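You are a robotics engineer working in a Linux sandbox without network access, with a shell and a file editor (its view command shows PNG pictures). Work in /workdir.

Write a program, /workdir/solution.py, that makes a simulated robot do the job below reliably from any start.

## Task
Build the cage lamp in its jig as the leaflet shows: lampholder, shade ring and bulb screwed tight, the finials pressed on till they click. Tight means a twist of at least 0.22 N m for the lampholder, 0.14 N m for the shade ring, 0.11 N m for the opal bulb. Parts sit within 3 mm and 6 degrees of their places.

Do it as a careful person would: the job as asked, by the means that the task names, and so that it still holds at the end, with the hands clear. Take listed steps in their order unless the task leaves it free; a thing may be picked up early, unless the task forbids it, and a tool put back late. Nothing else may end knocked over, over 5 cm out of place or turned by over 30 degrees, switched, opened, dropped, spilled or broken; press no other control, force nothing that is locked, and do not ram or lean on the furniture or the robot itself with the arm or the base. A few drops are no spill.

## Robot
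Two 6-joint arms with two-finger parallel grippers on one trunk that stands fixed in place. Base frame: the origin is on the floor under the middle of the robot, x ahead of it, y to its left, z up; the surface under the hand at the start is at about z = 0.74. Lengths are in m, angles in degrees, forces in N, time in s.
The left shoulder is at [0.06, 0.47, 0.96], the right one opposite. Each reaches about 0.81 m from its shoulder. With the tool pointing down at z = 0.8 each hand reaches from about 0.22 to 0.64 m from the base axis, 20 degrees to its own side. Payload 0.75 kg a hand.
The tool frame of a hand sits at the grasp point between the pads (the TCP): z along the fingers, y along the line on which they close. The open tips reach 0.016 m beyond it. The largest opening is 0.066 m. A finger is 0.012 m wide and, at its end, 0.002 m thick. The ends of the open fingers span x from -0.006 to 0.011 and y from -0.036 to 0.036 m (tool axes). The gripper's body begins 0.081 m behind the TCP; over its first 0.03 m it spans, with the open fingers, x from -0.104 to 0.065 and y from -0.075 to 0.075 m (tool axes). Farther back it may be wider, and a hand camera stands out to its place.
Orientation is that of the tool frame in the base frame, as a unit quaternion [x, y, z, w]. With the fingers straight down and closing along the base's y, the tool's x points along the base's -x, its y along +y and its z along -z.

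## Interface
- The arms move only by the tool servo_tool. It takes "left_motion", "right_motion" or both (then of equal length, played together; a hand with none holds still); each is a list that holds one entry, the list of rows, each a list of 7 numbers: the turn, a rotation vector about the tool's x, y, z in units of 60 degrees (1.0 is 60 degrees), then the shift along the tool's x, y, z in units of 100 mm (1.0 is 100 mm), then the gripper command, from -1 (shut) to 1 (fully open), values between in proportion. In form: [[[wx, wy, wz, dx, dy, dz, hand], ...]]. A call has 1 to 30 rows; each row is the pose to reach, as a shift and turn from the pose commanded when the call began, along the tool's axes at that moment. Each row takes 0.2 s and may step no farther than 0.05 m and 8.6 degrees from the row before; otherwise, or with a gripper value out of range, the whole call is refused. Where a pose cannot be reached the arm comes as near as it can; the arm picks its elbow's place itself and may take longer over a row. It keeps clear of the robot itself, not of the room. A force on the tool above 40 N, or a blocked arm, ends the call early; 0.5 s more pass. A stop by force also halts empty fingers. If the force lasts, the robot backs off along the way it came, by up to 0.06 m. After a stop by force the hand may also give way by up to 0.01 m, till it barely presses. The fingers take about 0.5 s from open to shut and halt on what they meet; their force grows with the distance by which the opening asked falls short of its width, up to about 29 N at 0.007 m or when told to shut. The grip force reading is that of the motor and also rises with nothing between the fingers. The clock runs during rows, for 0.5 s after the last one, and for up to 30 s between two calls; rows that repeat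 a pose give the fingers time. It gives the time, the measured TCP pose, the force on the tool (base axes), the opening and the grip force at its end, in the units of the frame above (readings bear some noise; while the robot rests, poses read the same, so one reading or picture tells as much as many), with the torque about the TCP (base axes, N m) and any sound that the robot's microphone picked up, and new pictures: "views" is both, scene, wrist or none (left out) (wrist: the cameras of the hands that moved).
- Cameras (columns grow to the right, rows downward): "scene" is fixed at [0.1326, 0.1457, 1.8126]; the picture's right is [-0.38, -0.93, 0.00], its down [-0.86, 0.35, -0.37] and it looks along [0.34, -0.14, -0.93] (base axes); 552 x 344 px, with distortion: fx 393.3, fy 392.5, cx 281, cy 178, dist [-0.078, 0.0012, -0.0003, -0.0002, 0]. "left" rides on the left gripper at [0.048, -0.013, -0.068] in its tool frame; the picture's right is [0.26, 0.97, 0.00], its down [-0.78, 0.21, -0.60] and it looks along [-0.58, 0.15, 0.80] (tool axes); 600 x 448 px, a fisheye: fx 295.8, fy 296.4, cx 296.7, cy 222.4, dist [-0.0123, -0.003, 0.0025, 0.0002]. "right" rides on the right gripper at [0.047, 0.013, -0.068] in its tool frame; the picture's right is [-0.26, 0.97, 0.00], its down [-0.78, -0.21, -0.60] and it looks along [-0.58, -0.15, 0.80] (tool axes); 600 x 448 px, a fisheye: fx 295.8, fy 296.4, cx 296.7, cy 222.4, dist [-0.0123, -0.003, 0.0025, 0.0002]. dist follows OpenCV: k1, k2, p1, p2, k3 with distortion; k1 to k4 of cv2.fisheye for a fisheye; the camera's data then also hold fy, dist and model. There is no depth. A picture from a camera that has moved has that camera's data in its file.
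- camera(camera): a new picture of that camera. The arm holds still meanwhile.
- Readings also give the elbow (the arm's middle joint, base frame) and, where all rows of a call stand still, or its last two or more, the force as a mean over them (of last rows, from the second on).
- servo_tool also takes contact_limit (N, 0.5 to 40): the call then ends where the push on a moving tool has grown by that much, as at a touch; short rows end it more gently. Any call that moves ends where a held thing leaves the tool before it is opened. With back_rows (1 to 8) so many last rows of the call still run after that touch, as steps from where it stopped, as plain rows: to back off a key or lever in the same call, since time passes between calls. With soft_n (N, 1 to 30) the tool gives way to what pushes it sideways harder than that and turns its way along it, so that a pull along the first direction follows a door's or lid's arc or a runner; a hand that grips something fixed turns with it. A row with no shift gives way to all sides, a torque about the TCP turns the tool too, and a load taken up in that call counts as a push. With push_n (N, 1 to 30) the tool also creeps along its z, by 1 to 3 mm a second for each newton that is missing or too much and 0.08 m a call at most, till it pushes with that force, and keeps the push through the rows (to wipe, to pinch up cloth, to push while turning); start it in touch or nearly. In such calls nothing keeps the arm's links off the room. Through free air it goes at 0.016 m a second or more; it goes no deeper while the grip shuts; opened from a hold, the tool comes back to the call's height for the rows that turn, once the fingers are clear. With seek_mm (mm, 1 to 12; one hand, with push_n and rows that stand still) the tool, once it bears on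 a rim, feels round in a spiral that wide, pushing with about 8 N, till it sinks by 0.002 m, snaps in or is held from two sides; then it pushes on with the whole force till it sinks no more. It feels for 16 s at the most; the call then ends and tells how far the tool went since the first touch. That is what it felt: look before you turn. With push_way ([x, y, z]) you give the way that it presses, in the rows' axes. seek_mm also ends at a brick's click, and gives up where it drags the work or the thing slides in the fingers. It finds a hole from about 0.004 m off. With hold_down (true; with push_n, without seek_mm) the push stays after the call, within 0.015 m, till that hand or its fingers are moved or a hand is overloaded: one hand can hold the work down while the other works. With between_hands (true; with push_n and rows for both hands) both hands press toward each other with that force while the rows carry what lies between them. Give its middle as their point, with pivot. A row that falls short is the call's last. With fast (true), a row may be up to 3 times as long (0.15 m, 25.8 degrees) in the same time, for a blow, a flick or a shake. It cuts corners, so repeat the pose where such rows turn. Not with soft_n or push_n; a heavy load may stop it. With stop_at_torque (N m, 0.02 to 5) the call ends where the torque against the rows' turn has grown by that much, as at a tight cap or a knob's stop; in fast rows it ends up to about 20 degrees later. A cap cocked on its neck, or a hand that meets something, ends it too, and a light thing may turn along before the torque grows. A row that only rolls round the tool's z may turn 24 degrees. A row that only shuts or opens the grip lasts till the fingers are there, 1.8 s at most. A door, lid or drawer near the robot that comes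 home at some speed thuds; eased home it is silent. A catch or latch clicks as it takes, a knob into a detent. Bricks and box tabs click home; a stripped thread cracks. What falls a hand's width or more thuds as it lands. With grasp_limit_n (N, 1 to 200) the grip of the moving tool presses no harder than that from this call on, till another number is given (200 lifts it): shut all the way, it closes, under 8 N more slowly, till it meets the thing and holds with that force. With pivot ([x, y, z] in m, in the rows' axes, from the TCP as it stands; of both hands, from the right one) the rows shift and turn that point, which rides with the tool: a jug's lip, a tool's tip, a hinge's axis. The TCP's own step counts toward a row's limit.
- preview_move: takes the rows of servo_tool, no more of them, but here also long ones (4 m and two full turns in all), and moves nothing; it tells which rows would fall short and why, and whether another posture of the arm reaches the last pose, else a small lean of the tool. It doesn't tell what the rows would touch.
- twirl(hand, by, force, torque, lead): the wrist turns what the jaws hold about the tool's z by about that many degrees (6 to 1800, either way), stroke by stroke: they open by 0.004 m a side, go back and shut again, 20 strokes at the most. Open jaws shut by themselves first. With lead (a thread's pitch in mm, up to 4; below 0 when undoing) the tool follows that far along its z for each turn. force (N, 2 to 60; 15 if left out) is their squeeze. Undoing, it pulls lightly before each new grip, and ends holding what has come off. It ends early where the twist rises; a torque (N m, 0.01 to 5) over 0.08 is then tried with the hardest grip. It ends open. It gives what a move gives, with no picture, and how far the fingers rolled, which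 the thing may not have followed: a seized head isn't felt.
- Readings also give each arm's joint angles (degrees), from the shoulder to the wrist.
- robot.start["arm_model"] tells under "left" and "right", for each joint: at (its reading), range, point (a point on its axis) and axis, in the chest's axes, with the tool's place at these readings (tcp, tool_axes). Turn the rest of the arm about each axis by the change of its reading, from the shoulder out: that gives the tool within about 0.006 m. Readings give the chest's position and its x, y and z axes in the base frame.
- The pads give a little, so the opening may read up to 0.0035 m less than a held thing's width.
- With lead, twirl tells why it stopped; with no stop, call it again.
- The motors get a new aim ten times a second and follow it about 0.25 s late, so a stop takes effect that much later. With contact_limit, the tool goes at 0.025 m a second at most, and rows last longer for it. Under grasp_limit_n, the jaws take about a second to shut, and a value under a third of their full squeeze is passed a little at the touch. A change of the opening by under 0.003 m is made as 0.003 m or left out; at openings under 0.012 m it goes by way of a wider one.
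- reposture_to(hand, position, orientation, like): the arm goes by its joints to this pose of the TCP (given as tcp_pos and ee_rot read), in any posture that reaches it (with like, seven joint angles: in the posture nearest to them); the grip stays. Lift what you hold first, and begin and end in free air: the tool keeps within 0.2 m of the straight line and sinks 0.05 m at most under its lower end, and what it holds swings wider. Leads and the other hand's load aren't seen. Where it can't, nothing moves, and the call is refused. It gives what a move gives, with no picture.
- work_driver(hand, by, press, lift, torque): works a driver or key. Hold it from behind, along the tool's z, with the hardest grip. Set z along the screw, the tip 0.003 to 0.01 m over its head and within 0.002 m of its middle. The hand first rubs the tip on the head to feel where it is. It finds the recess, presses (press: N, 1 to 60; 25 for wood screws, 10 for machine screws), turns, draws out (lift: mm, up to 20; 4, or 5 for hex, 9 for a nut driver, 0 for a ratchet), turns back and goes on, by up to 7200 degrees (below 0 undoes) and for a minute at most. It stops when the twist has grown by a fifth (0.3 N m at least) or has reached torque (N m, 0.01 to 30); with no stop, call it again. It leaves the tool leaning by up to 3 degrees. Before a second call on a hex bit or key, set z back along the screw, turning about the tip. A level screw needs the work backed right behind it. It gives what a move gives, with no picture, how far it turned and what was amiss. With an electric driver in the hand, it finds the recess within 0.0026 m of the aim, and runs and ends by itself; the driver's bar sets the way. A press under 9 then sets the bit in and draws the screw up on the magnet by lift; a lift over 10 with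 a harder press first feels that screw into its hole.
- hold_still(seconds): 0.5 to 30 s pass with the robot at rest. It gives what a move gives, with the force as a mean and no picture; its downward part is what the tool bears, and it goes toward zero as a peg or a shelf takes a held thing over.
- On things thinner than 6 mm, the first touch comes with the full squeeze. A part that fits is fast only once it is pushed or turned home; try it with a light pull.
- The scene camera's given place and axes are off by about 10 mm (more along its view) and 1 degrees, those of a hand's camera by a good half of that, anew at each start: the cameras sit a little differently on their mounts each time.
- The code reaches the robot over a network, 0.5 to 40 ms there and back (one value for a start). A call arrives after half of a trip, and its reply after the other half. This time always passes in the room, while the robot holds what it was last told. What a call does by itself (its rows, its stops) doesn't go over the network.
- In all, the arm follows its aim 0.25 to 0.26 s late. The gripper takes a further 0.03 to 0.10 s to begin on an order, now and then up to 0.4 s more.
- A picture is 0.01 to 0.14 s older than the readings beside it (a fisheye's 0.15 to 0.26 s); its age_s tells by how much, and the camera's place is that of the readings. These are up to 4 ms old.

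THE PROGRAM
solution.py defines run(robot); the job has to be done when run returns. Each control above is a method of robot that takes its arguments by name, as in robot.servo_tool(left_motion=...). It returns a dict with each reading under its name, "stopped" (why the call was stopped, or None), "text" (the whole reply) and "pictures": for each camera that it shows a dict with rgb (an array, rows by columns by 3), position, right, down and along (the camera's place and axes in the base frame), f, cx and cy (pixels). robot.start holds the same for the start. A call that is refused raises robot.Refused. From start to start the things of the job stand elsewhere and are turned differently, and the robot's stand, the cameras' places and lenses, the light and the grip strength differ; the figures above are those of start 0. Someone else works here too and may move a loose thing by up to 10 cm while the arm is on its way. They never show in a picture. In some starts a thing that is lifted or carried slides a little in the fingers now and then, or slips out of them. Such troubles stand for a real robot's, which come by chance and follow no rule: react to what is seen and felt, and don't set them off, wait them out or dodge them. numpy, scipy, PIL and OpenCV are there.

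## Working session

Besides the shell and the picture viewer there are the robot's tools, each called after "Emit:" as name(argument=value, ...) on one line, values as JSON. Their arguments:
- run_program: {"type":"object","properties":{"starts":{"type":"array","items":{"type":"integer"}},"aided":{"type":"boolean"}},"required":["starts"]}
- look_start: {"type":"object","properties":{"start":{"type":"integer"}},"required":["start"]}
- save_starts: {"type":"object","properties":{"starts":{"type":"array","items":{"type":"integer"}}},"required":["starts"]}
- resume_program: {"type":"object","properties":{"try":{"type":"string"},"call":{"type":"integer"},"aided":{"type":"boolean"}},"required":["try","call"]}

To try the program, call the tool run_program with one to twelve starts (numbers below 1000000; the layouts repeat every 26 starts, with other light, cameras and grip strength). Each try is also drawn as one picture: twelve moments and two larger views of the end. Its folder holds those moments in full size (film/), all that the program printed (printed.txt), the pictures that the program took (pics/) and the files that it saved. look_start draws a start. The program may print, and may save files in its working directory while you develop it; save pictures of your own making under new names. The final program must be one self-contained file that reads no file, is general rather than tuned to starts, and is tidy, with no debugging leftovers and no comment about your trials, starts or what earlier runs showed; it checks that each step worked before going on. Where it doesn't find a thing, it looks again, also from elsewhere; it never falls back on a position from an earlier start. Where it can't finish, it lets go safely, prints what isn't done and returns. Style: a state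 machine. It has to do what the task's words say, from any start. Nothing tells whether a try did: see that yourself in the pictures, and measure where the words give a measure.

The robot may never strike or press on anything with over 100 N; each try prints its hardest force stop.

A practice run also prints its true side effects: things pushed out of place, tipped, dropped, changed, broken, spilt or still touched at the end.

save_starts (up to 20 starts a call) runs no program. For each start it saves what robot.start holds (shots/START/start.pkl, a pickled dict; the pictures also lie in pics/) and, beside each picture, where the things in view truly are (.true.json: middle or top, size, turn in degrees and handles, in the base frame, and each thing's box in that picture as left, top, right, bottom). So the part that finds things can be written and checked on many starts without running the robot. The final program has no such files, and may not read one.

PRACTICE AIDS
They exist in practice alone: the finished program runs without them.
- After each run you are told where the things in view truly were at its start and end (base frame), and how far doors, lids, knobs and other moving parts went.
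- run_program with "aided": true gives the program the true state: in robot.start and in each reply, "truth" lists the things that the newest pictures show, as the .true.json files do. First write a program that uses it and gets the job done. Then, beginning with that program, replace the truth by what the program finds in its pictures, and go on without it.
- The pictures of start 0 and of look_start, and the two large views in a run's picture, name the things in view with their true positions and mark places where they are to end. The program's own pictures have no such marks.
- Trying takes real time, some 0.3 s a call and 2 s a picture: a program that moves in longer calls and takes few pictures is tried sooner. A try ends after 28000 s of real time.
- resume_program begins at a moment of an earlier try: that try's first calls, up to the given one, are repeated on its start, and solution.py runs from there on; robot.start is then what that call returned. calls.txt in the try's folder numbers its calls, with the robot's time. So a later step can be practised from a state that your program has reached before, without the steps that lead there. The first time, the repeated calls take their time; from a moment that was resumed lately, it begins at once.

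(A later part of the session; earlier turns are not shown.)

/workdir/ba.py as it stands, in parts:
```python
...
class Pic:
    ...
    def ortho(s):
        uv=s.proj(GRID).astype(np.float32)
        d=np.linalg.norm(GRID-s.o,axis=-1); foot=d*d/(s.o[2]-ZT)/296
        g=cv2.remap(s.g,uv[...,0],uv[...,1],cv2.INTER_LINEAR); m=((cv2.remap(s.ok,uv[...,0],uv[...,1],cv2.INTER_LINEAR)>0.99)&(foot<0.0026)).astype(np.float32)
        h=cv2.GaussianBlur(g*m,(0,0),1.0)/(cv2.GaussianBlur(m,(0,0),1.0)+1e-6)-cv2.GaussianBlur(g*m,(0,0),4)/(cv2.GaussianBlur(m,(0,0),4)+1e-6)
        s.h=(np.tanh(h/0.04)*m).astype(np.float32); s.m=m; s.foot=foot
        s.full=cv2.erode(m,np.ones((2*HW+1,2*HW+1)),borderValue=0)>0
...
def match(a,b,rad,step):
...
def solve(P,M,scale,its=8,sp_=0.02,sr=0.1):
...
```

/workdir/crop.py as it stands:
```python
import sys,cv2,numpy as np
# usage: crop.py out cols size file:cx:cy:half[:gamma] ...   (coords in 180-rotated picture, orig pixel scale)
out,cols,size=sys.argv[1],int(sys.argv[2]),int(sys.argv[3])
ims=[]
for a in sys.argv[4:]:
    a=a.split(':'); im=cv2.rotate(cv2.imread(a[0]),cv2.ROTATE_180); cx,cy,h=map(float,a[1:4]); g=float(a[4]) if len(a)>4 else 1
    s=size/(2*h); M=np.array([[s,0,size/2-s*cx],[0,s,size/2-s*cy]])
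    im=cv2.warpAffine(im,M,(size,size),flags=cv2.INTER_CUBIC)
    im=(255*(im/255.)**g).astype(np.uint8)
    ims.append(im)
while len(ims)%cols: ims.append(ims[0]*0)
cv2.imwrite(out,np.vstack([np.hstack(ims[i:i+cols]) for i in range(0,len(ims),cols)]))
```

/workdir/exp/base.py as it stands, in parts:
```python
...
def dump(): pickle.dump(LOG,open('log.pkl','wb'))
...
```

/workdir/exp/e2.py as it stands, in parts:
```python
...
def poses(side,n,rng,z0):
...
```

View /workdir/v/a.png

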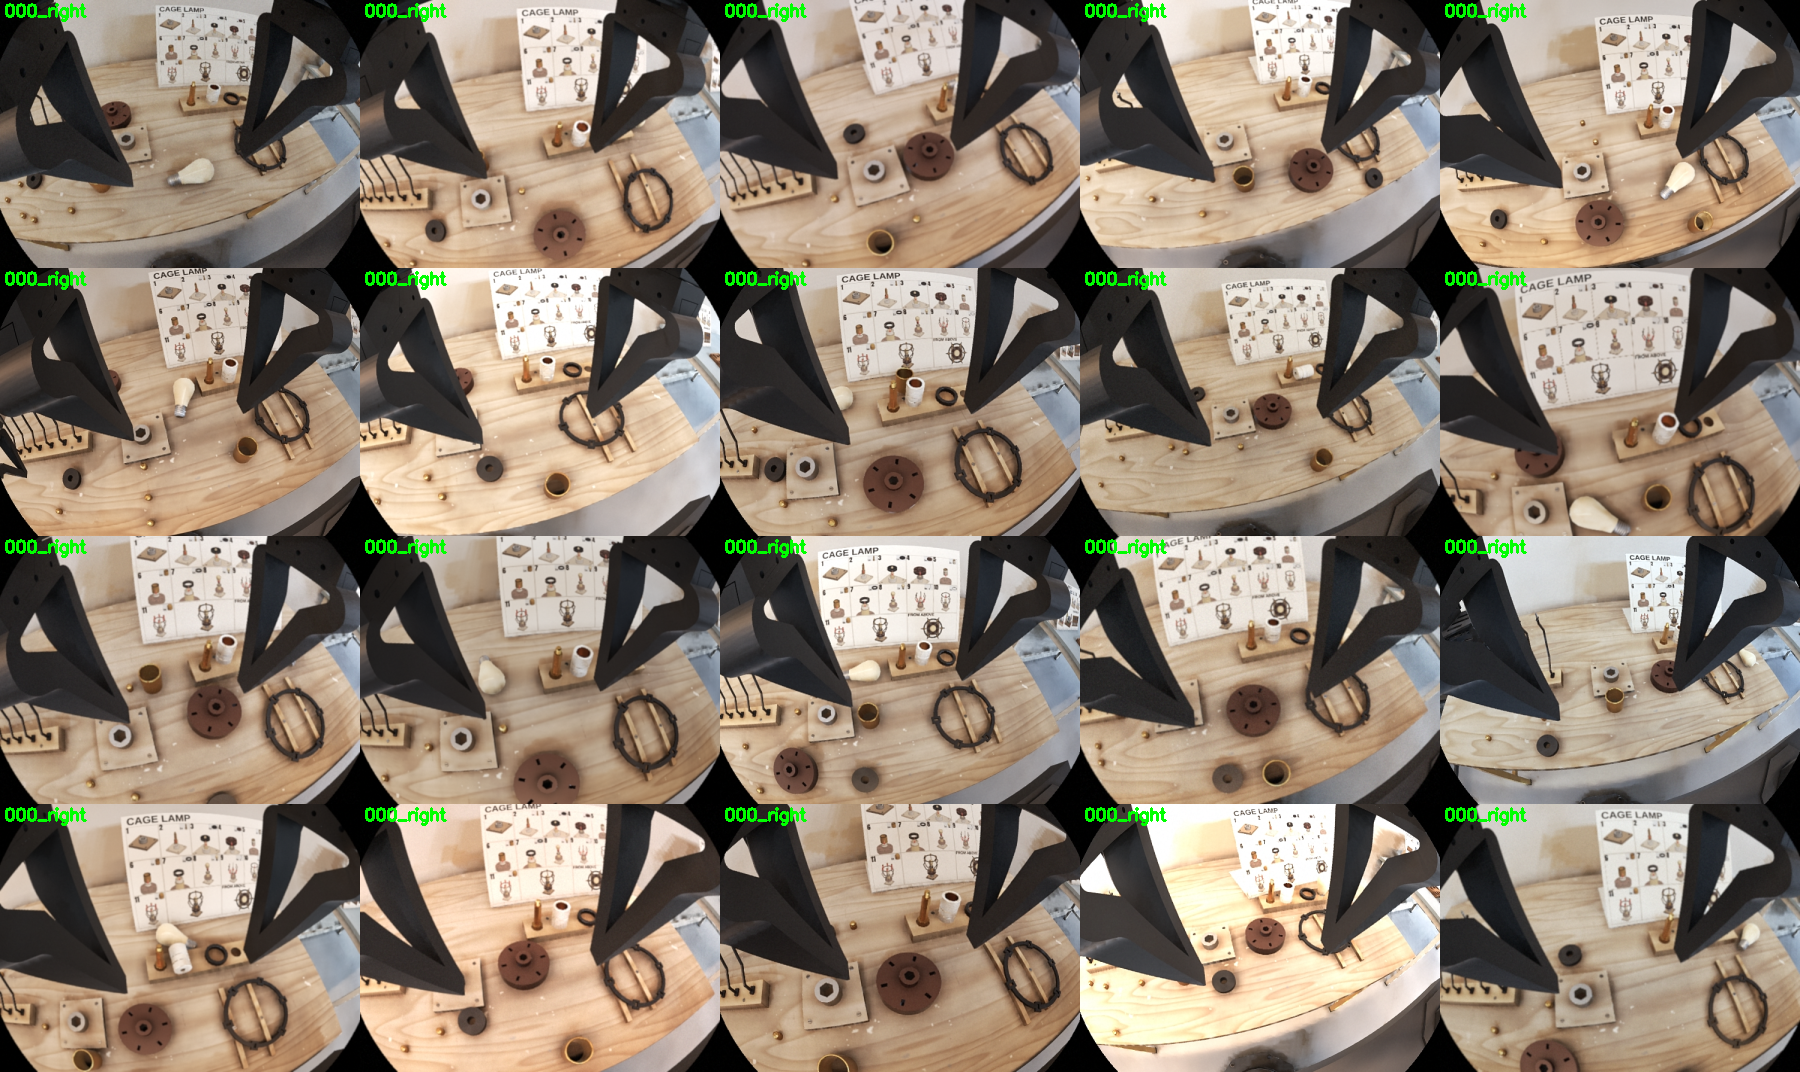

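```bash
cd /workdir; python3 -c "
import json,numpy as np
for i in range(26):
    th={}
    for c in ['scene','left','right']:
        for t in json.load(open(f'/workdir/shots/{i}/pics/000_{c}.true.json'))['things']:
            th[(t['name'],tuple(t['centre']))]=t
    g=lambda n:[th[k] for k in sorted(th) if n in k[0]]
    r=np.array(g('rib')[0]['centre'])-[0.048,0.165,0.847]
    s=''
    for n in ['grip','lamph','ring','hoop','bulb']:
        t=g(n)[0]; s+=' %s%s y%d t%d'%(n,((np.array(t['centre'])-r)*1e3).round().astype(int).tolist(),t['yaw'],t['tilt'])
    print(i,r[:2].round(3),s,[(n,t['tilt'],t['centre'][2]) for n in ['hub','collar','sleeve','finial','rib'] for t in g(n) if t['tilt']>(3 if n=='rib' else 0)],set(t['yaw'] for t in g('rib')))
"
python3 crop.py v/a.png 4 400 shots/9/pics/000_right.png:380:175:50 shots/16/pics/000_right.png:305:245:50 shots/19/pics/000_right.png:300:220:170 shots/10/pics/000_right.png:300:300:150
```

```text
0 [ 0.475 -0.05 ]  grip[100, -195, 793] y-90 t0 lamph[99, -260, 792] y-89 t0 ring[99, -332, 770] y-95 t0 hoop[-39, -347, 754] y-88 t0 bulb[-191, -305, 762] y76 t80 [] {0.0}
1 [0.525 0.05 ]  grip[100, -195, 793] y-90 t0 lamph[99, -261, 792] y-86 t0 ring[97, -332, 770] y-92 t0 hoop[-80, -351, 754] y-85 t0 bulb[-123, -131, 762] y94 t80 [] {0.0}
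2 [ 0.425 -0.1  ]  grip[100, -195, 793] y-90 t0 lamph[94, -248, 792] y-93 t0 ring[100, -325, 770] y-90 t0 hoop[-107, -382, 752] y-95 t6 bulb[141, -441, 762] y50 t80 [] {0.0}
3 [ 0.425 -0.1  ]  grip[100, -195, 793] y-90 t0 lamph[100, -244, 792] y-95 t0 ring[100, -325, 770] y-90 t0 hoop[-88, -351, 754] y-90 t0 bulb[182, -311, 762] y86 t80 [] {0.0}
4 [ 0.525 -0.1  ]  grip[100, -195, 793] y-90 t0 lamph[108, -251, 792] y-86 t0 ring[114, -328, 770] y86 t0 hoop[-70, -350, 754] y-90 t0 bulb[66, -436, 762] y142 t80 [] {0.0}
5 [0.425 0.   ]  grip[100, -195, 793] y-90 t0 lamph[95, -242, 792] y-89 t0 ring[100, -325, 770] y-90 t0 hoop[-50, -384, 754] y-92 t0 bulb[-78, -212, 762] y121 t80 [] {0.0}
6 [ 0.475 -0.15 ]  grip[100, -195, 793] y-90 t0 lamph[94, -248, 792] y-97 t0 ring[100, -325, 770] y-90 t0 hoop[-47, -351, 754] y-89 t0 bulb[69, -114, 762] y157 t80 [] {0.0}
7 [ 0.525 -0.15 ]  grip[100, -195, 793] y-90 t0 lamph[97, -249, 792] y-84 t0 ring[101, -327, 770] y-91 t0 hoop[-46, -322, 752] y-87 t7 bulb[65, -480, 762] y175 t80 [] {0.0}
8 [0.425 0.05 ]  grip[100, -195, 793] y-90 t0 lamph[108, -245, 792] y-96 t0 ring[100, -325, 770] y-90 t0 hoop[-80, -356, 754] y-89 t0 bulb[165, -60, 762] y69 t80 [] {0.0}
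9 [ 0.525 -0.15 ]  grip[100, -195, 793] y-90 t0 lamph[89, -242, 783] y-129 t90 ring[100, -325, 770] y-90 t0 hoop[-60, -345, 754] y-87 t0 bulb[117, -442, 762] y-176 t80 [] {0.0}
10 [ 0.375 -0.1  ]  grip[100, -195, 793] y-90 t0 lamph[96, -258, 792] y-88 t0 ring[100, -325, 770] y-90 t0 hoop[-64, -345, 754] y-91 t0 bulb[-30, -109, 762] y-129 t80 [] {0.0}
11 [ 0.425 -0.1  ]  grip[100, -195, 793] y-90 t0 lamph[111, -245, 792] y-90 t0 ring[100, -325, 770] y-90 t0 hoop[-87, -348, 754] y-95 t0 bulb[85, -463, 762] y127 t80 [] {0.0}
12 [ 0.425 -0.05 ]  grip[100, -195, 793] y-90 t0 lamph[100, -246, 792] y-109 t0 ring[100, -325, 770] y-90 t0 hoop[-70, -350, 754] y-90 t0 bulb[135, -59, 762] y14 t80 [] {0.0}
13 [ 0.475 -0.1  ]  grip[100, -195, 793] y-90 t0 lamph[107, -254, 792] y-93 t0 ring[100, -325, 770] y-90 t0 hoop[-68, -317, 754] y-96 t0 bulb[98, -88, 762] y86 t80 [] {0.0}
14 [0.475 0.   ]  grip[100, -195, 793] y-90 t0 lamph[111, -251, 792] y-89 t0 ring[100, -325, 770] y-90 t0 hoop[-81, -350, 754] y-91 t0 bulb[99, -473, 762] y-22 t80 [] {0.0}
15 [ 0.525 -0.15 ]  grip[100, -195, 793] y-90 t0 lamph[99, -249, 792] y-88 t0 ring[102, -332, 770] y-88 t0 hoop[-70, -350, 754] y-90 t0 bulb[-9, -513, 762] y-2 t80 [] {0.0}
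16 [ 0.425 -0.05 ]  grip[100, -195, 793] y-90 t0 lamph[100, -238, 783] y-1 t90 ring[100, -325, 770] y-90 t0 hoop[-55, -381, 754] y-87 t0 bulb[168, -246, 762] y-124 t80 [] {0.0}
17 [0.475 0.05 ]  grip[100, -195, 793] y-90 t0 lamph[98, -248, 792] y-91 t0 ring[100, -325, 770] y-90 t0 hoop[-74, -382, 754] y-92 t0 bulb[152, -481, 762] y48 t80 [] {0.0}
18 [0.425 0.05 ]  grip[100, -195, 793] y-90 t0 lamph[102, -249, 792] y-87 t0 ring[100, -325, 770] y-90 t0 hoop[-80, -389, 754] y-91 t0 bulb[167, -444, 762] y-1 t80 [] {0.0}
19 [0.525 0.   ]  grip[100, -195, 793] y-90 t0 lamph[94, -244, 792] y-91 t0 ring[100, -325, 770] y-90 t0 hoop[-41, -321, 752] y-90 t7 bulb[100, -381, 796] y-90 t0 [] {0.0}
20 [ 0.425 -0.05 ]  grip[100, -195, 793] y-90 t0 lamph[100, -260, 792] y-90 t0 ring[100, -325, 770] y-90 t0 hoop[-109, -317, 751] y-90 t6 bulb[63, -458, 762] y117 t80 [] {0.0}
21 [0.525 0.   ]  grip[100, -195, 793] y-90 t0 lamph[101, -245, 792] y-95 t0 ring[98, -337, 770] y-89 t0 hoop[-45, -354, 754] y-89 t0 bulb[102, -437, 762] y172 t80 [] {0.0}
22 [ 0.475 -0.1  ]  grip[100, -195, 793] y-90 t0 lamph[92, -241, 792] y-89 t0 ring[100, -325, 770] y-90 t0 hoop[-99, -317, 751] y-84 t6 bulb[104, -498, 762] y-35 t80 [] {0.0}
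23 [ 0.475 -0.1  ]  grip[100, -195, 793] y-90 t0 lamph[91, -251, 783] y-148 t90 ring[100, -325, 770] y-90 t0 hoop[-111, -354, 754] y-92 t8 bulb[141, -435, 762] y14 t80 [] {0.0}
24 [ 0.425 -0.05 ]  grip[100, -195, 793] y-90 t0 lamph[109, -244, 792] y-93 t0 ring[100, -325, 770] y-90 t0 hoop[-37, -256, 750] y-90 t5 bulb[152, -434, 762] y-164 t80 [] {0.0}
25 [0.475 0.   ]  grip[100, -195, 793] y-90 t0 lamph[100, -243, 792] y-101 t0 ring[98, -339, 770] y-89 t0 hoop[-72, -380, 754] y-89 t0 bulb[102, -439, 762] y176 t80 [] {0.0}
```

View /workdir/v/a.png

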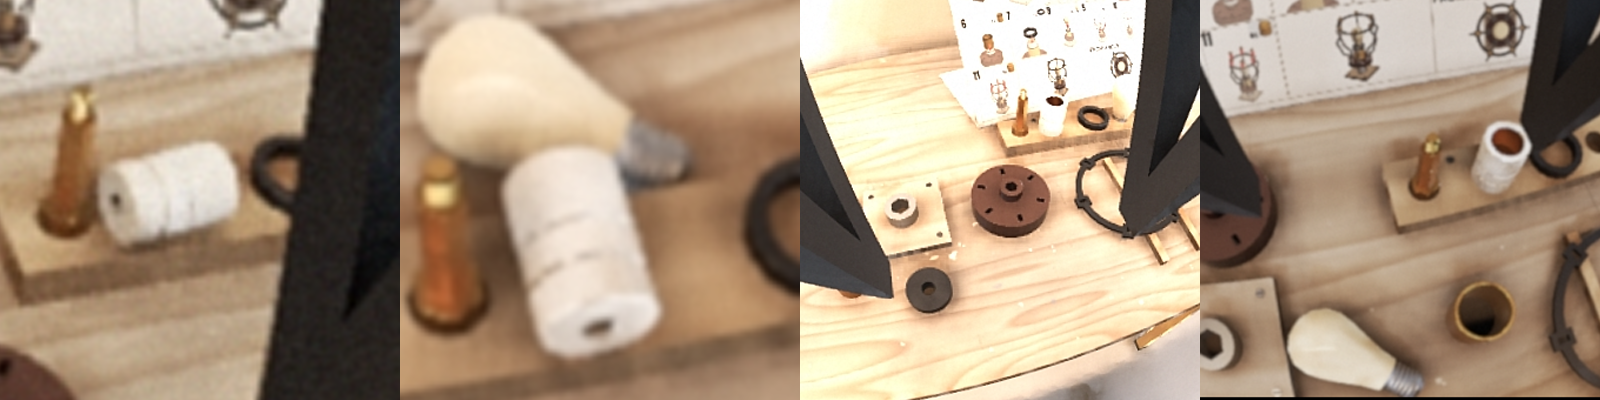

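```bash
cd /workdir
mkdir -p src; cat > src/a_head.py <<'E'
"""Builds the cage lamp in its jig, as a state machine for the two-armed robot."""
import cv2
import numpy as np
from scipy.spatial.transform import Rotation

TABLE = 0.74
UP = np.array([0.0, 0.0, 1.0])
SIDES = {"left": -1.0, "right": 1.0}
rad = np.radians
norm = np.linalg.norm


class Setback(Exception):
    """A step did not come out as it should."""


# ---------------------------------------------------------------- geometry

def unit(v):
    return v / np.maximum(norm(v, axis=-1, keepdims=True), 1e-12)


def wrap(angle, period=2 * np.pi):
    return (angle + period / 2) % period - period / 2


def rot(axis, angle):
    """Rotation matrices about the x (0), y (1) or z (2) axis, for one angle or many."""
    angle = np.asarray(angle, float)
    i, j = (axis + 1) % 3, (axis + 2) % 3
    m = np.zeros(angle.shape + (3, 3))
    m[..., axis, axis] = 1
    m[..., i, i] = m[..., j, j] = np.cos(angle)
    m[..., j, i] = np.sin(angle)
    m[..., i, j] = -m[..., j, i]
    return m


def turn(rotvec):
    return Rotation.from_rotvec(rotvec).as_matrix()


def rotvec(matrix):
    return Rotation.from_matrix(matrix).as_rotvec()


def pose(place=(0, 0, 0), axes=None):
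    t = np.eye(4)
    t[:3, 3] = place
    if axes is not None:
        t[:3, :3] = axes
    return t


def inverse(t):
    return pose(-t[:3, :3].T @ t[:3, 3], t[:3, :3].T)


def apply(t, points):
    return np.asarray(points, float) @ t[:3, :3].T + t[:3, 3]


def shifted(t, by):
    return pose(t[:3, 3] + by, t[:3, :3])


def raised(t, height):
    return shifted(t, UP * height)


def turned(t, vector, about):
    """The pose t after a turn by a rotation vector about a point."""
    r = turn(vector)
    return pose(about + r @ (t[:3, 3] - about), r @ t[:3, :3])


def between(a, b, share):
    return pose(a[:3, 3] + share * (b[:3, 3] - a[:3, 3]),
                turn(share * rotvec(b[:3, :3] @ a[:3, :3].T)) @ a[:3, :3])


def apart(a, b):
    """Distance and angle between two poses."""
    return norm(a[:3, 3] - b[:3, 3]), norm(rotvec(a[:3, :3] @ b[:3, :3].T))


def heading(v):
    return np.arctan2(v[1], v[0])


def polar(radius, angle, z=0.0):
    radius, angle, z = np.broadcast_arrays(radius, angle, z)
    return np.stack([radius * np.cos(angle), radius * np.sin(angle), z], -1)


def tool_axes(yaw, lean=0.0, roll=0.0):
    """Fingers down and leaning toward yaw, the way that the hand's camera faces."""
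    return rot(2, yaw) @ rot(1, -lean) @ np.diag([-1.0, 1.0, -1.0]) @ rot(2, roll)


# -------------------------------------------------------------- kinematics

UPPER_ARM = np.array([0.06, 0.0, 0.3])
FOREARM = 0.3
HAND = 0.2


def shoulder(side):
    return np.array([0.06, -0.47 * SIDES[side], 0.96])


def chain(side, q):
    """Elbow, wrist, TCP and tool axes for joint angles q (one set or many)."""
    s, q = SIDES[side], np.asarray(q)
    r = rot(2, s * q[..., 0]) @ rot(1, q[..., 1])
    elbow = shoulder(side) + r @ UPPER_ARM
    r = r @ rot(1, q[..., 2])
    wrist = elbow + FOREARM * r[..., 2]
    r = r @ rot(2, s * q[..., 3]) @ rot(1, q[..., 4]) @ rot(2, s * q[..., 5])
    return elbow, wrist, wrist + HAND * r[..., 2], r


def forward(side, q):
    return pose(*chain(side, q)[2:])


def backward(side, t):
    """Joint angles for tool poses t, elbow up and wrist bent down; NaN beyond reach."""
    s = SIDES[side]
    w = t[..., :3, 3] - HAND * t[..., :3, 2] - shoulder(side)
    upper, crank = norm(UPPER_ARM), np.arctan2(UPPER_ARM[0], UPPER_ARM[2])
    cos = ((w * w).sum(-1) - upper ** 2 - FOREARM ** 2) / (2 * upper * FOREARM)
    bend = np.arccos(np.where(np.abs(cos) <= 1, cos, np.nan))
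    swing = np.arctan2(w[..., 1], w[..., 0])
    rise = (np.arctan2(np.hypot(w[..., 0], w[..., 1]), w[..., 2])
            - np.arctan2(FOREARM * np.sin(bend), upper + FOREARM * cos))
    m = np.swapaxes(rot(2, swing) @ rot(1, rise + bend), -1, -2) @ t[..., :3, :3]
    return np.stack([s * swing, rise - crank, bend + crank,
                     s * np.arctan2(m[..., 1, 2], m[..., 0, 2]),
                     np.arccos(np.clip(m[..., 2, 2], -1, 1)),
                     s * np.arctan2(m[..., 2, 1], -m[..., 2, 0])], -1)


E
cat > ba2.py <<'E'
import sys,pickle,time
exec(open('src/a_head.py').read())
import ba, scipy.sparse as sp
np.set_printoptions(linewidth=200,suppress=True,precision=2)
L=[o for o in pickle.load(open('runs/004_start0/log.pkl','rb')) if o['pictures']]
B,_=pickle.load(open('runs/004_start0/ba.pkl','rb'))
P=[ba.Pic(o['pictures'][o['side']]) for o in L]
import os
if not os.path.exists('m.pkl'):
    for p,b in zip(P,B): p.R,p.o=b[:2]; p.ortho()
    # mask out raised fixed things (BA frame)
    for p in P:
        for (u0,u1,v0,v1) in [(150,440,240,345),(465,585,260,385),(570,960,0,195),(640,880,190,290),(715,885,280,530)]:
            p.full[560-v1-8:560-v0+8,1060-u1-8:1060-u0+8]=False
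    M={}
    for i,a in enumerate(P):
        ov=np.array([(a.full[::8,::8]&b.full[::8,::8]).sum() for b in P]); ov[i]=0
        cand=[j for j in np.argsort(-ov)[:60] if ov[j]>30]
        for j in (cand if len(cand)<20 else np.random.choice(cand,20,replace=False)):
            m=ba.match(a,P[j],3,12)
            if m is not None: M[i,j]=m
    pickle.dump(M,open('m.pkl','wb'))
M=pickle.load(open('m.pkl','rb'))
I=np.concatenate([np.full(len(m[0]),k[0]) for k,m in M.items()]); Jx=np.concatenate([np.full(len(m[0]),k[1]) for k,m in M.items()])
ra,rb,W=[np.concatenate([m[k] for m in M.values()]) for k in range(3)]
SD=np.array([o['side']=='right' for o in L]).astype(int)
T=[pose(o[o['side']+'_tcp_pos'],Rotation.from_quat(o[o['side']+'_ee_rot']).as_matrix()) for o in L]
C=[pose(p.o0,p.R0) for p in P]
MO={}
for s in (0,1):
    x=[inverse(t)@c for t,c,k in zip(T,C,SD) if k==s]; MO[s]=pose(np.mean([a[:3,3] for a in x],0),Rotation.from_matrix([a[:3,:3] for a in x]).mean().as_matrix()); print(MO[s].round(5).tolist(),np.std([a[:3,3] for a in x],0)*1e3,np.degrees(np.std([rotvec(a[:3,:3]@MO[s][:3,:3].T) for a in x],0)))
Q=np.array([backward(o['side'],c@inverse(MO[k])) for o,c,k in zip(L,C,SD)])
NP=36
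def cams(x):
    Rs=np.zeros((len(L),3,3)); os_=np.zeros((len(L),3))
    for k,side in enumerate(['left','right']):
        y=x[k*NP:(k+1)*NP]; m=SD==k; s=SIDES[side]; q=Q[m]; q=q+y[:6]+y[12:18]*(q-q.mean(0))
        r0=turn(np.r_[y[24:26],0])@rot(2,s*q[:,0])@rot(1,q[:,1]); e=shoulder(side)+y[18:21]+r0@(UPPER_ARM+[0,y[26],y[21]])
        r=r0@rot(1,q[:,2]); w=e+(FOREARM+y[22])*r[...,2]; r=r@rot(2,s*q[:,3])@rot(0,y[23])@rot(1,q[:,4])@rot(0,y[27])@rot(2,s*q[:,5])
        Rs[m]=r@turn(y[6:9])@MO[k][:3,:3]; os_[m]=w+r@(MO[k][:3,3]+y[9:12]+[0,0,0.2])
    return Rs,os_
def lens(r,y):
    t=np.arctan2(np.hypot(r[:,0],r[:,1]),r[:,2]); u=unit(r[:,:2])*t[:,None]
    u=u*(1+y[:,28:29]+y[:,31:32]*t[:,None]**2+y[:,33:34]*t[:,None]**4)+y[:,29:31]; u[:,0]*=1+y[:,32]
    t=norm(u,axis=1); return np.c_[unit(u)*np.sin(t)[:,None],np.cos(t)]
def resid(x,sel):
    R,o=cams(x); y=x.reshape(2,-1); i,j=I[sel],Jx[sel]; out=[]
    for k,r in ((i,ra[sel]),(j,rb[sel])):
        d=np.einsum('nij,nj->ni',R[k],lens(r,y[SD[k]])); out.append((o[k]+d*((0.74-o[k,2])/d[:,2])[:,None])[:,:2])
    return np.einsum('nij,nj->ni',W[sel],out[0]-out[1])
def fit(pr,sel,x=None):
    pr=np.tile(pr,2); free=np.nonzero(pr>0)[0]; x=np.zeros(2*NP) if x is None else x.copy()
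    for it in range(10):
        r=resid(x,sel); e=norm(r,axis=1); sc=0.3*max(1,60*0.4**it); w=1/(1+(e/sc)**2)/0.3
        J=np.stack([(resid(x+np.eye(2*NP)[k]*1e-6,sel)-r)/1e-6*w[:,None] for k in free],-1).reshape(-1,len(free))
        x[free]-=np.linalg.solve(J.T@J+np.diag(1/pr[free]**2),J.T@(r*w[:,None]).ravel()+x[free]/pr[free]**2)
    return x,np.median(e),np.mean(np.log(1+(e/0.3)**2))
base=np.r_[[.02]*3,[.06]*3,[.01]*3,[.01]*3,np.zeros(NP-12)]
if __name__=='__main__':
    sel=np.random.rand(len(I))<0.3; print(sel.sum())
    for name,idx in [('base',[]),('lens',range(28,34)),('gain',range(12,18)),('geom',range(18,28)),('all',range(12,34))]:
        pr=base.copy(); pr[list(idx)]=0.01
        x,m,c=fit(pr,sel); print(name,round(m,4),round(c,4))
        for y in x.reshape(2,-1): print('   off',np.degrees(y[:6]),'mount',np.degrees(y[6:9]),y[9:12]*1e3,'extra*1e3',y[list(idx)]*1e3)
        if name=='base': pickle.dump(x,open('x0.pkl','wb'))
E
time python3 ba2.py
```

```text
[[0.2565, -0.77596, -0.57628, 0.04742], [0.96654, 0.2061, 0.1527, -0.01286], [0.00028, -0.59616, 0.80286, -0.06688], [0.0, 0.0, 0.0, 1.0]] [0.49 0.34 0.16] [0.08 0.05 0.05]
[[-0.25561, -0.77614, -0.57642, 0.04746], [0.96678, -0.20549, -0.15203, 0.0127], [-0.00045, -0.59613, 0.80288, -0.06737], [0.0, 0.0, 0.0, 1.0]] [0.26 0.22 0.14] [0.06 0.05 0.05]
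37876
base 0.3786 1.1291
   off [ 0.27  0.07  0.05 -2.87  1.07  0.47] mount [ 0.01 -0.17 -0.01] [  3.72  -2.52 -10.62] extra*1e3 []
   off [ 0.39  0.08 -0.13  0.47 -1.3  -4.78] mount [-0.21 -0.03 -0.13] [ 4.91  0.81 -4.98] extra*1e3 []
lens 0.3658 1.0834
   off [ 0.3   0.11 -0.01 -2.87  1.12  0.55] mount [-0.1   0.1  -0.01] [  4.03  -2.55 -10.57] extra*1e3 [-1.18 -3.26  4.77  3.9  -1.29 -1.24]
   off [ 0.41  0.1  -0.16  0.48 -1.27 -4.81] mount [-0.23 -0.08 -0.13] [ 5.08  0.83 -5.53] extra*1e3 [-1.5  -0.55 -1.18  0.1  -0.53  0.48]
gain 0.3505 1.029
   off [ 0.26 -0.13  0.37 -2.86  0.96  0.47] mount [ 0.05 -0.09 -0.01] [  3.17  -2.23 -11.1 ] extra*1e3 [ 2.3   4.25  0.21  1.82  0.33 -0.13]
   off [ 0.45 -0.01  0.03  0.49 -1.39 -4.79] mount [-0.22 -0.02 -0.13] [ 4.87  0.77 -5.34] extra*1e3 [1.08 1.81 0.75 2.48 1.09 0.12]
geom 0.6128 1.7997
   off [ 2.07 -6.18  6.7  -2.89  0.91  0.47] mount [ 0.07 -0.05 -0.01] [-15.79   3.44 -56.12] extra*1e3 [   8.91 -174.98  -80.66 -117.56 -111.32   -0.13    3.59   -7.28   -0.59    0.23]
   off [-1.33 -6.26  6.42  0.59 -1.44 -4.76] mount [-0.26  0.03 -0.13] [-14.93  -4.43 -52.77] extra*1e3 [  -8.91  174.98  -82.31 -118.06 -112.34    0.08    1.41   -4.71    0.14    2.01]
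all 0.6296 2.9149
   off [  3.16 -10.31  10.84  -2.86   0.95   0.48] mount [ 0.05  0.04 -0.01] [-22.28   5.45 -72.3 ] extra*1e3 [  -0.42    1.96   -0.71   -1.41   -0.91    0.11    2.06   -0.16 -109.16 -158.49 -149.47   -0.23    2.19   -5.33   -0.62   -1.24   -1.67   -1.19    0.11    0.36   -1.58   -0.07]
   off [  0.12 -10.49  10.82   0.55  -1.44  -4.85] mount [-0.35 -0.06 -0.13] [-20.59  -5.78 -67.49] extra*1e3 [  -1.66   -0.96   -0.85    0.     -0.13    0.11   -2.06    0.16 -107.06 -154.53 -145.52    0.03    2.24   -6.44    0.27    1.31   -2.04   -2.44   -1.42   -0.43   -0.53    1.36]
real	1m38.233s
user	1m34.270s
sys	0m2.358s
```

```bash
cd /workdir; cat > t.py <<'E'
exec(open('ba2.py').read().split("if __name__")[0])
sel=np.random.rand(len(I))<0.15
Qc=Q.copy(); Qt=np.array([backward(o['side'],t) for o,t in zip(L,T)]); Qj=np.radians([np.delete(o[o['side']+'_joint angles'],2) for o in L])
for k in (0,1):
  m=SD==k
  print('cam-tcp',np.degrees(Qc-Qt)[m].std(0).round(3)*100,'cam-j',np.degrees(Qc-Qj)[m].mean(0)*100,np.degrees(Qc-Qj)[m].std(0).round(3)*100,'tcp-j',np.degrees(Qt-Qj)[m].mean(0)*100,np.degrees(Qt-Qj)[m].std(0).round(3)*100)
for name,q in (('cam',Qc),('tcp',Qt),('j',Qj),('mean',(Qc+Qt+Qj)/3)):
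    Q[:]=q; x,m,c=fit(base,sel); print(name,m,c)
for o,t,c in list(zip(L,T,C))[40:53]: print(o['tag'],o['right_joint angles'],o['right_tcp_pos'],((c@inverse(MO[1]))[:3,3]-t[:3,3])*1e3,(forward('right',np.radians(np.delete(o['right_joint angles'],2)))[:3,3]-t[:3,3])*1e3,o['chest position'],o['chest axes'][0])
E
python3 t.py
```

```text
[[0.2565, -0.77596, -0.57628, 0.04742], [0.96654, 0.2061, 0.1527, -0.01286], [0.00028, -0.59616, 0.80286, -0.06688], [0.0, 0.0, 0.0, 1.0]] [0.49 0.34 0.16] [0.08 0.05 0.05]
[[-0.25561, -0.77614, -0.57642, 0.04746], [0.96678, -0.20549, -0.15203, 0.0127], [-0.00045, -0.59613, 0.80288, -0.06737], [0.0, 0.0, 0.0, 1.0]] [0.26 0.22 0.14] [0.06 0.05 0.05]
cam-tcp [ 5.3  7.1 10.   6.4  8.   8.7] cam-j [ 6.89 -8.42  4.54  0.15  4.42 11.9 ] [6.  5.9 8.4 8.  7.6 6.8] tcp-j [  1.05 -11.72   9.25  -1.8   -1.69   6.37] [3.7 5.8 7.1 5.9 8.9 7. ]
cam-tcp [4.2 5.5 9.4 5.1 7.7 8. ] cam-j [  1.35 -10.44   6.05   2.85   2.35   4.88] [4.3 5.  7.1 6.  6.7 5. ] tcp-j [ -0.4  -11.77   7.83  -0.32  -0.15   4.29] [4.1 5.2 8.2 5.8 8.2 6.7]
cam 0.38123857972624453 1.132044159143445
tcp 0.46228530596632444 1.3922471736261885
j 0.6697429765297613 1.8719803505935304
mean 0.38909471485318015 1.1648771794930366
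back [44.3, 30.8, 0.0, 80.2, -0.2, 64.0, 4.3] [0.42, -0.119, 0.8814] [-0.19 -0.07 -0.18] [ 0.19 -0.39 -1.18] [-0.0, -0.0002, 0.9599] [1.0, 0.0, 0.0]
back [44.3, 30.8, 0.0, 80.0, -0.5, 64.0, 4.6] [0.4209, -0.1197, 0.8819] [ 0.15  0.22 -0.07] [ 0.71  0.39 -0.64] [-0.0, -0.0002, 0.9599] [1.0, 0.0, 0.0]
back [44.3, 30.2, 0.0, 80.0, -0.5, 64.2, 4.5] [0.4214, -0.1193, 0.8872] [0.   0.24 0.11] [ 0.28  0.06 -0.73] [-0.0, -0.0002, 0.9599] [1.0, 0.0, 0.0]
back [44.3, 31.9, 0.0, 80.9, -0.4, 63.6, 4.5] [0.4176, -0.1232, 0.8676] [-0.39  0.27  0.01] [ 0.11  0.53 -0.47] [-0.0, -0.0002, 0.9599] [1.0, 0.0, 0.0]
back [44.1, 31.8, 0.0, 80.4, -0.1, 64.1, 4.3] [0.4186, -0.1228, 0.8708] [ 0.18  0.   -0.04] [ 0.5   0.36 -0.38] [-0.0, -0.0002, 0.9599] [1.0, 0.0, 0.0]
back [44.6, 31.8, 0.0, 80.2, -0.6, 64.3, 5.0] [0.4177, -0.1207, 0.8724] [-0.19  0.23 -0.12] [-0.26  0.54 -1.01] [-0.0, -0.0002, 0.9599] [1.0, 0.0, 0.0]
back [44.5, 30.1, 0.0, 81.3, -0.5, 63.3, 4.5] [0.4174, -0.1205, 0.8816] [-0.26  0.17  0.2 ] [ 0.43 -0.05 -0.75] [-0.0, -0.0002, 0.9599] [1.0, 0.0, 0.0]
back [44.1, 32.0, 0.0, 79.8, 0.0, 64.3, 4.1] [0.4204, -0.1208, 0.8722] [0.19 0.04 0.01] [ 0.1   0.15 -0.53] [-0.0, -0.0002, 0.9599] [1.0, 0.0, 0.0]
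fing [44.1, 31.9, 0.0, 80.1, 0.0, 64.1, 4.3] [0.42, -0.1212, 0.872] [0.21 0.16 0.16] [-0.05  0.01 -0.93] [-0.0, -0.0002, 0.9599] [1.0, 0.0, 0.0]
fing [44.1, 31.8, 0.0, 80.1, -0.1, 64.1, 4.4] [0.42, -0.1212, 0.8724] [-0.11 -0.02  0.2 ] [ 0.27 -0.11 -0.46] [-0.0, -0.0002, 0.9599] [1.0, 0.0, 0.0]
fing [44.1, 31.8, 0.0, 80.1, -0.1, 64.0, 4.2] [0.42, -0.1212, 0.8727] [-0.1   0.02 -0.05] [ 0.52  0.14 -0.73] [-0.0, -0.0002, 0.9599] [1.0, 0.0, 0.0]
fing [44.1, 31.7, 0.0, 80.1, -0.1, 64.0, 4.3] [0.42, -0.1213, 0.873] [-0.11  0.06 -0.  ] [ 0.63  0.34 -0.16] [-0.0, -0.0002, 0.9599] [1.0, 0.0, 0.0]
fing [44.3, 31.7, 0.0, 80.1, -0.4, 64.1, 4.5] [0.4196, -0.1209, 0.8735] [-0.05  0.25 -0.12] [ 0.22  0.28 -0.68] [-0.0, -0.0002, 0.9599] [1.0, 0.0, 0.0]
```

```bash
cd /workdir; cat > t.py <<'E'
exec(open('ba2.py').read().split("if __name__")[0])
from scipy.optimize import least_squares
x0=pickle.load(open('x0.pkl','rb'))
R,o=cams(x0)
for p,r,oo in zip(P,R,o): p.R=p.R0=r; p.o=p.o0=oo
H=ba.solve(P,M,0.3,12,0.005,0.02)
Rt=np.array([p.R for p in P]); ot=np.array([p.o for p in P]); Hs=np.array([p.H for p in P])
print('free sigma',np.median([np.sqrt(np.diag(np.linalg.inv(h)))*[1e3,1e3,1e3,57,57,57] for h in Hs],0)*100)
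pickle.dump((Rt,ot),open('free.pkl','wb'))
def res(x,g):
    R,o=cams(x); G=rot(2,g[2]); c=np.array([0.45,0,0.74])
    return np.c_[((ot-c)@G.T*(1+g[3])+c+[g[0],g[1],g[4]]-o)*1e3,np.degrees(rotvec(G@Rt@R.transpose(0,2,1)))*4]
for name,idx in [('base',[]),('gain',range(12,18)),('geom',range(18,28)),('all',range(12,28))]:
    pr=base.copy(); pr[list(idx)]=0.003; pr=np.tile(pr,2); fr=np.nonzero(pr)[0]
    def f(z):
        x=np.zeros(2*NP); x[fr]=z[5:]*pr[fr]; return x,z[:5]*[.1,.1,.1,.1,0.001]
    r=least_squares(lambda z:np.r_[res(*f(z)).ravel()/0.3,z],np.zeros(len(fr)+5),loss='soft_l1',f_scale=3)
    x,g=f(r.x); e=res(x,g); print(name,g*1e3,[np.sqrt((e[SD==k]**2).mean(0))/[1,1,1,4,4,4] for k in (0,1)])
    for y in x.reshape(2,-1): print('   off',np.degrees(y[:6]),'mount',np.degrees(y[6:9]),y[9:12]*1e3,'extra*1e3',y[list(idx)]*1e3)
    if name=='base':
        R,o=cams(x); G=rot(2,g[2]); c=np.array([0.45,0,0.74]); ot2=(ot-c)@G.T*(1+g[3])+c+[g[0],g[1],g[4]]
        dq=[]
        for i in range(len(L)):
            k=SD[i]; y=x.reshape(2,-1)[k]; mo=pose(MO[k][:3,3]+y[9:12],turn(y[6:9])@MO[k][:3,:3])
            dq.append(np.degrees(backward(L[i]['side'],pose(ot2[i],G@Rt[i])@inverse(mo))-Q[i]-y[:6]))
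        dq=np.array(dq); im=np.full((600,1800,3),255,np.uint8)
        for k in (0,1):
            for j in range(6):
                m=SD==k; q=np.degrees(Q[m,j]); cv2.rectangle(im,(j*300,k*300),(j*300+300,k*300+300),(0,0,0)); cv2.line(im,(j*300,k*300+150),(j*300+300,k*300+150),(200,200,200))
                cv2.putText(im,'%d..%d'%(q.min(),q.max()),(j*300+5,k*300+20),0,0.6,(0,0,0))
                for a,b in zip(q,dq[m,j]): cv2.circle(im,(int(j*300+10+280*(a-q.min())/np.ptp(q)),int(k*300+150-b*300)),3,(0,0,255),-1)
        cv2.imwrite('v/a.png',im)
E
python3 t.py
```

```text
[[0.2565, -0.77596, -0.57628, 0.04742], [0.96654, 0.2061, 0.1527, -0.01286], [0.00028, -0.59616, 0.80286, -0.06688], [0.0, 0.0, 0.0, 1.0]] [0.49 0.34 0.16] [0.08 0.05 0.05]
[[-0.25561, -0.77614, -0.57642, 0.04746], [0.96678, -0.20549, -0.15203, 0.0127], [-0.00045, -0.59613, 0.80288, -0.06737], [0.0, 0.0, 0.0, 1.0]] [0.26 0.22 0.14] [0.06 0.05 0.05]
matches 125847 median 0.147 inl 0.84 min n 411
free sigma [5.85 6.79 4.15 1.08 1.22 0.36]
base [ 0.37  1.05 18.46  0.69 -0.59] [array([0.63, 0.69, 0.9 , 0.12, 0.1 , 0.11]), array([0.31, 0.34, 0.34, 0.09, 0.06, 0.05])]
   off [ 0.54  0.29 -0.11 -3.25  1.01  0.67] mount [ 0.06 -0.05 -0.02] [  3.1   -1.75 -11.85] extra*1e3 []
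   off [ 0.38 -0.04 -0.03  0.39 -1.47 -4.72] mount [-0.23  0.08 -0.12] [ 4.41  0.6  -4.61] extra*1e3 []
gain [ 0.45  0.99 18.19  1.64 -0.55] [array([0.65, 0.64, 0.85, 0.11, 0.1 , 0.11]), array([0.27, 0.33, 0.33, 0.08, 0.05, 0.05])]
   off [ 0.51  0.31 -0.15 -3.25  1.03  0.63] mount [ 0.05 -0.06 -0.01] [  3.18  -1.78 -12.21] extra*1e3 [-1.31  3.76  3.54  4.43  2.08 -0.48]
   off [ 0.36 -0.08 -0.07  0.39 -1.39 -4.72] mount [-0.23  0.07 -0.12] [ 4.49  0.58 -4.45] extra*1e3 [ 0.92  3.75  2.55 -0.45  0.78 -0.11]
geom [-1.49  0.71 19.4  -2.88  0.12] [array([0.42, 0.34, 0.29, 0.05, 0.07, 0.04]), array([0.24, 0.32, 0.28, 0.07, 0.05, 0.04])]
   off [ 0.31  0.16  0.26 -2.87  0.91  0.52] mount [ 0.12 -0.04 -0.01] [  2.76  -1.84 -11.53] extra*1e3 [ 0.02 -1.25  0.24 -0.46 -0.01  0.73  4.66 -7.04 -0.94  0.19]
   off [ 0.42 -0.06  0.04  0.53 -1.38 -4.77] mount [-0.25  0.08 -0.12] [ 4.28  0.54 -5.36] extra*1e3 [-0.02  1.24 -1.36 -0.8  -0.85  0.12 -0.66 -3.8  -0.49 -0.39]
all [-1.5   0.39 18.97 -2.57  0.08] [array([0.42, 0.34, 0.29, 0.05, 0.07, 0.03]), array([0.23, 0.32, 0.27, 0.06, 0.04, 0.04])]
   off [ 0.34  0.17  0.24 -2.87  0.9   0.52] mount [ 0.12 -0.04 -0.01] [  2.8   -1.85 -11.62] extra*1e3 [-0.57 -0.06  0.01  1.39  0.74 -0.3   0.   -1.18  0.23 -0.34  0.12  0.76  4.72 -6.88 -0.88  0.15]
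   off [ 0.41 -0.09  0.04  0.52 -1.32 -4.76] mount [-0.25  0.08 -0.12] [ 4.3   0.55 -5.3 ] extra*1e3 [ 0.55  3.6   1.84 -1.42  0.01 -0.1  -0.    1.18 -0.98 -1.47 -0.69  0.19 -0.26 -3.9  -0.54 -0.27]
```

View /workdir/v/a.png

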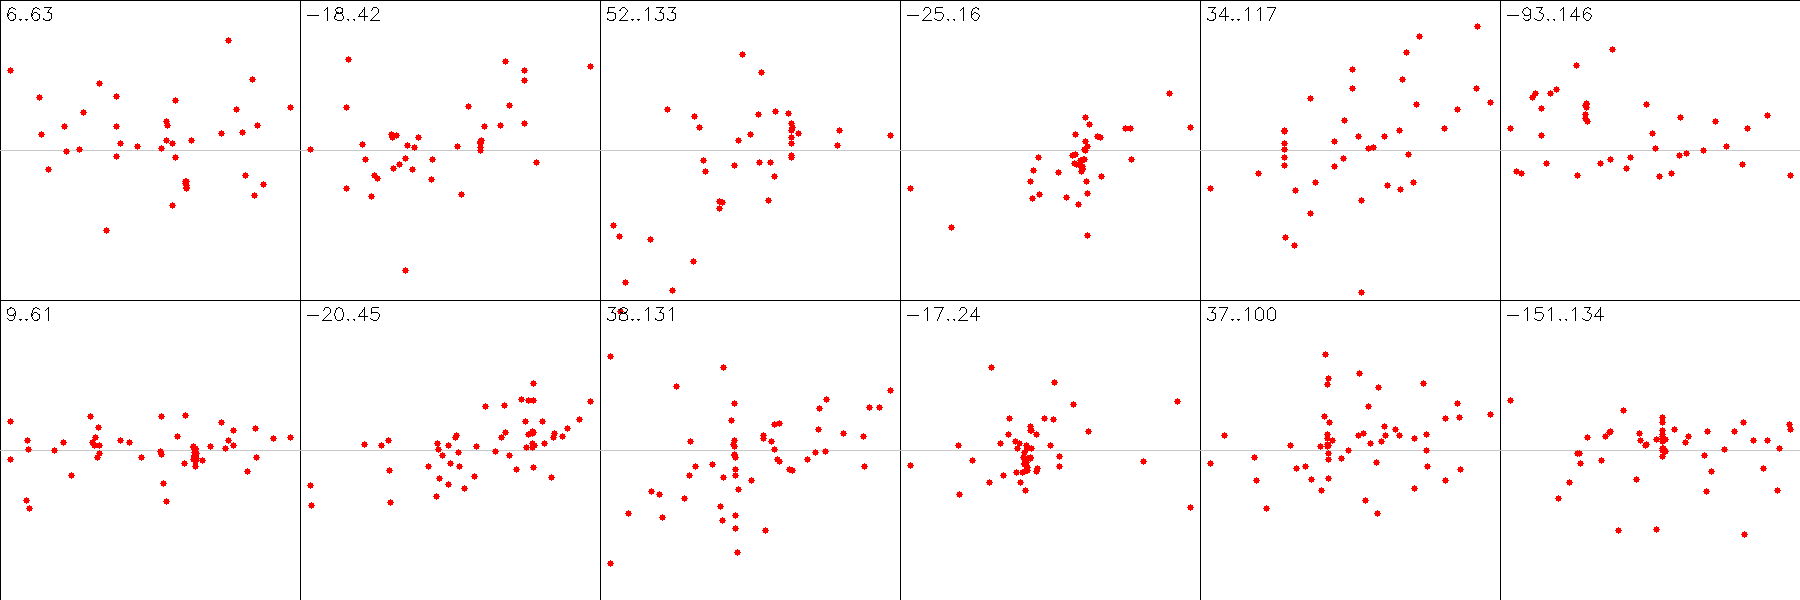

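```bash
cd /workdir; sed -i 's/UPPER_ARM = np.array(\[0.06, 0.0, 0.3\])/UPPER_ARM = np.array([0.05955, 0.0, 0.3])/' src/a_head.py; cat > t.py <<'E'
exec(open('ba2.py').read().split("if __name__")[0])
from scipy.optimize import least_squares
Rt,ot=pickle.load(open('free.pkl','rb'))
Qc=Q.copy(); Qt=np.array([backward(o['side'],t) for o,t in zip(L,T)]); Qj=np.radians([np.delete(o[o['side']+'_joint angles'],2) for o in L])
def res(x,g):
    R,o=cams(x); G=rot(2,g[2]); c=np.array([0.45,0,0.74])
    return np.c_[((ot-c)@G.T*(1+g[3])+c+[g[0],g[1],g[4]]-o)*1e3,np.degrees(rotvec(G@Rt@R.transpose(0,2,1)))*4]
for name,q in (('cam',Qc),('tcp',Qt),('j',Qj),('ct',(Qc+Qt)/2),('mean',(Qc+Qt+Qj)/3)):
  for idx in ([18,19,20,24,25],[12,13,14,15,16,17,18,19,20,21,22,23,24,25,26,27]):
    Q[:]=q
    pr=base.copy(); pr[list(idx)]=0.004; pr=np.tile(pr,2); fr=np.nonzero(pr)[0]
    def f(z):
        x=np.zeros(2*NP); x[fr]=z[5:]*pr[fr]; return x,z[:5]*[.1,.1,.1,.1,0.00001]
    r=least_squares(lambda z:np.r_[res(*f(z)).ravel()/0.3,z],np.zeros(len(fr)+5),loss='soft_l1',f_scale=3)
    x,g=f(r.x); e=res(x,g); print(name,len(idx),[np.sqrt((e[SD==k]**2).mean(0))/[1,1,1,.4,.4,.4] for k in (0,1)])
    if name=='mean':
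      for y in x.reshape(2,-1): print('   off',np.degrees(y[:6]),'mount',np.degrees(y[6:9]),y[9:12]*1e3,'extra*1e3',y[list(idx)]*1e3)
E
python3 t.py | tail -14
```

```text
cam 5 [array([0.44, 0.35, 0.32, 0.53, 0.73, 0.36]), array([0.26, 0.32, 0.28, 0.66, 0.48, 0.44])]
cam 16 [array([0.42, 0.34, 0.29, 0.48, 0.7 , 0.28]), array([0.23, 0.32, 0.27, 0.62, 0.43, 0.43])]
tcp 5 [array([0.39, 0.35, 0.3 , 0.65, 0.86, 0.64]), array([0.26, 0.35, 0.28, 0.81, 0.64, 0.6 ])]
tcp 16 [array([0.36, 0.35, 0.26, 0.62, 0.83, 0.61]), array([0.23, 0.34, 0.27, 0.78, 0.59, 0.61])]
j 5 [array([0.42, 0.34, 0.39, 0.7 , 0.89, 0.6 ]), array([0.26, 0.4 , 0.36, 0.68, 0.69, 0.68])]
j 16 [array([0.41, 0.32, 0.36, 0.66, 0.85, 0.52]), array([0.25, 0.38, 0.36, 0.68, 0.65, 0.67])]
ct 5 [array([0.41, 0.34, 0.3 , 0.55, 0.77, 0.44]), array([0.25, 0.32, 0.27, 0.71, 0.52, 0.48])]
ct 16 [array([0.39, 0.34, 0.27, 0.52, 0.74, 0.39]), array([0.21, 0.31, 0.26, 0.68, 0.48, 0.49])]
mean 5 [array([0.41, 0.33, 0.32, 0.58, 0.76, 0.42]), array([0.23, 0.34, 0.28, 0.67, 0.54, 0.5 ])]
   off [ 0.39  0.21  0.17 -2.84  0.94  0.56] mount [ 0.11 -0.08 -0.01] [  2.95  -1.69 -12.32] extra*1e3 [-0.04 -0.69 -0.31  5.16 -6.49]
   off [ 0.4  -0.08  0.06  0.57 -1.38 -4.78] mount [-0.24  0.06 -0.12] [ 4.37  0.49 -5.41] extra*1e3 [ 0.04  0.69 -1.43 -0.6  -3.4 ]
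mean 16 [array([0.39, 0.32, 0.28, 0.54, 0.74, 0.36]), array([0.2 , 0.32, 0.27, 0.65, 0.5 , 0.5 ])]
   off [ 0.35  0.15  0.23 -2.86  0.93  0.52] mount [ 0.11 -0.08 -0.01] [  2.81  -1.67 -12.49] extra*1e3 [-0.47 -0.27 -0.04  0.81  0.71 -0.33 -0.01 -1.81 -0.81 -0.52 -0.11  0.76  5.24 -6.43 -0.93  0.36]
   off [ 0.41 -0.08  0.04  0.55 -1.33 -4.74] mount [-0.23  0.06 -0.12] [ 4.28  0.46 -5.74] extra*1e3 [ 0.59  3.36  2.38 -1.18  0.23 -0.04  0.01  1.81 -1.37 -1.75 -1.17  0.2  -0.23 -3.69 -0.59 -0.15]
```

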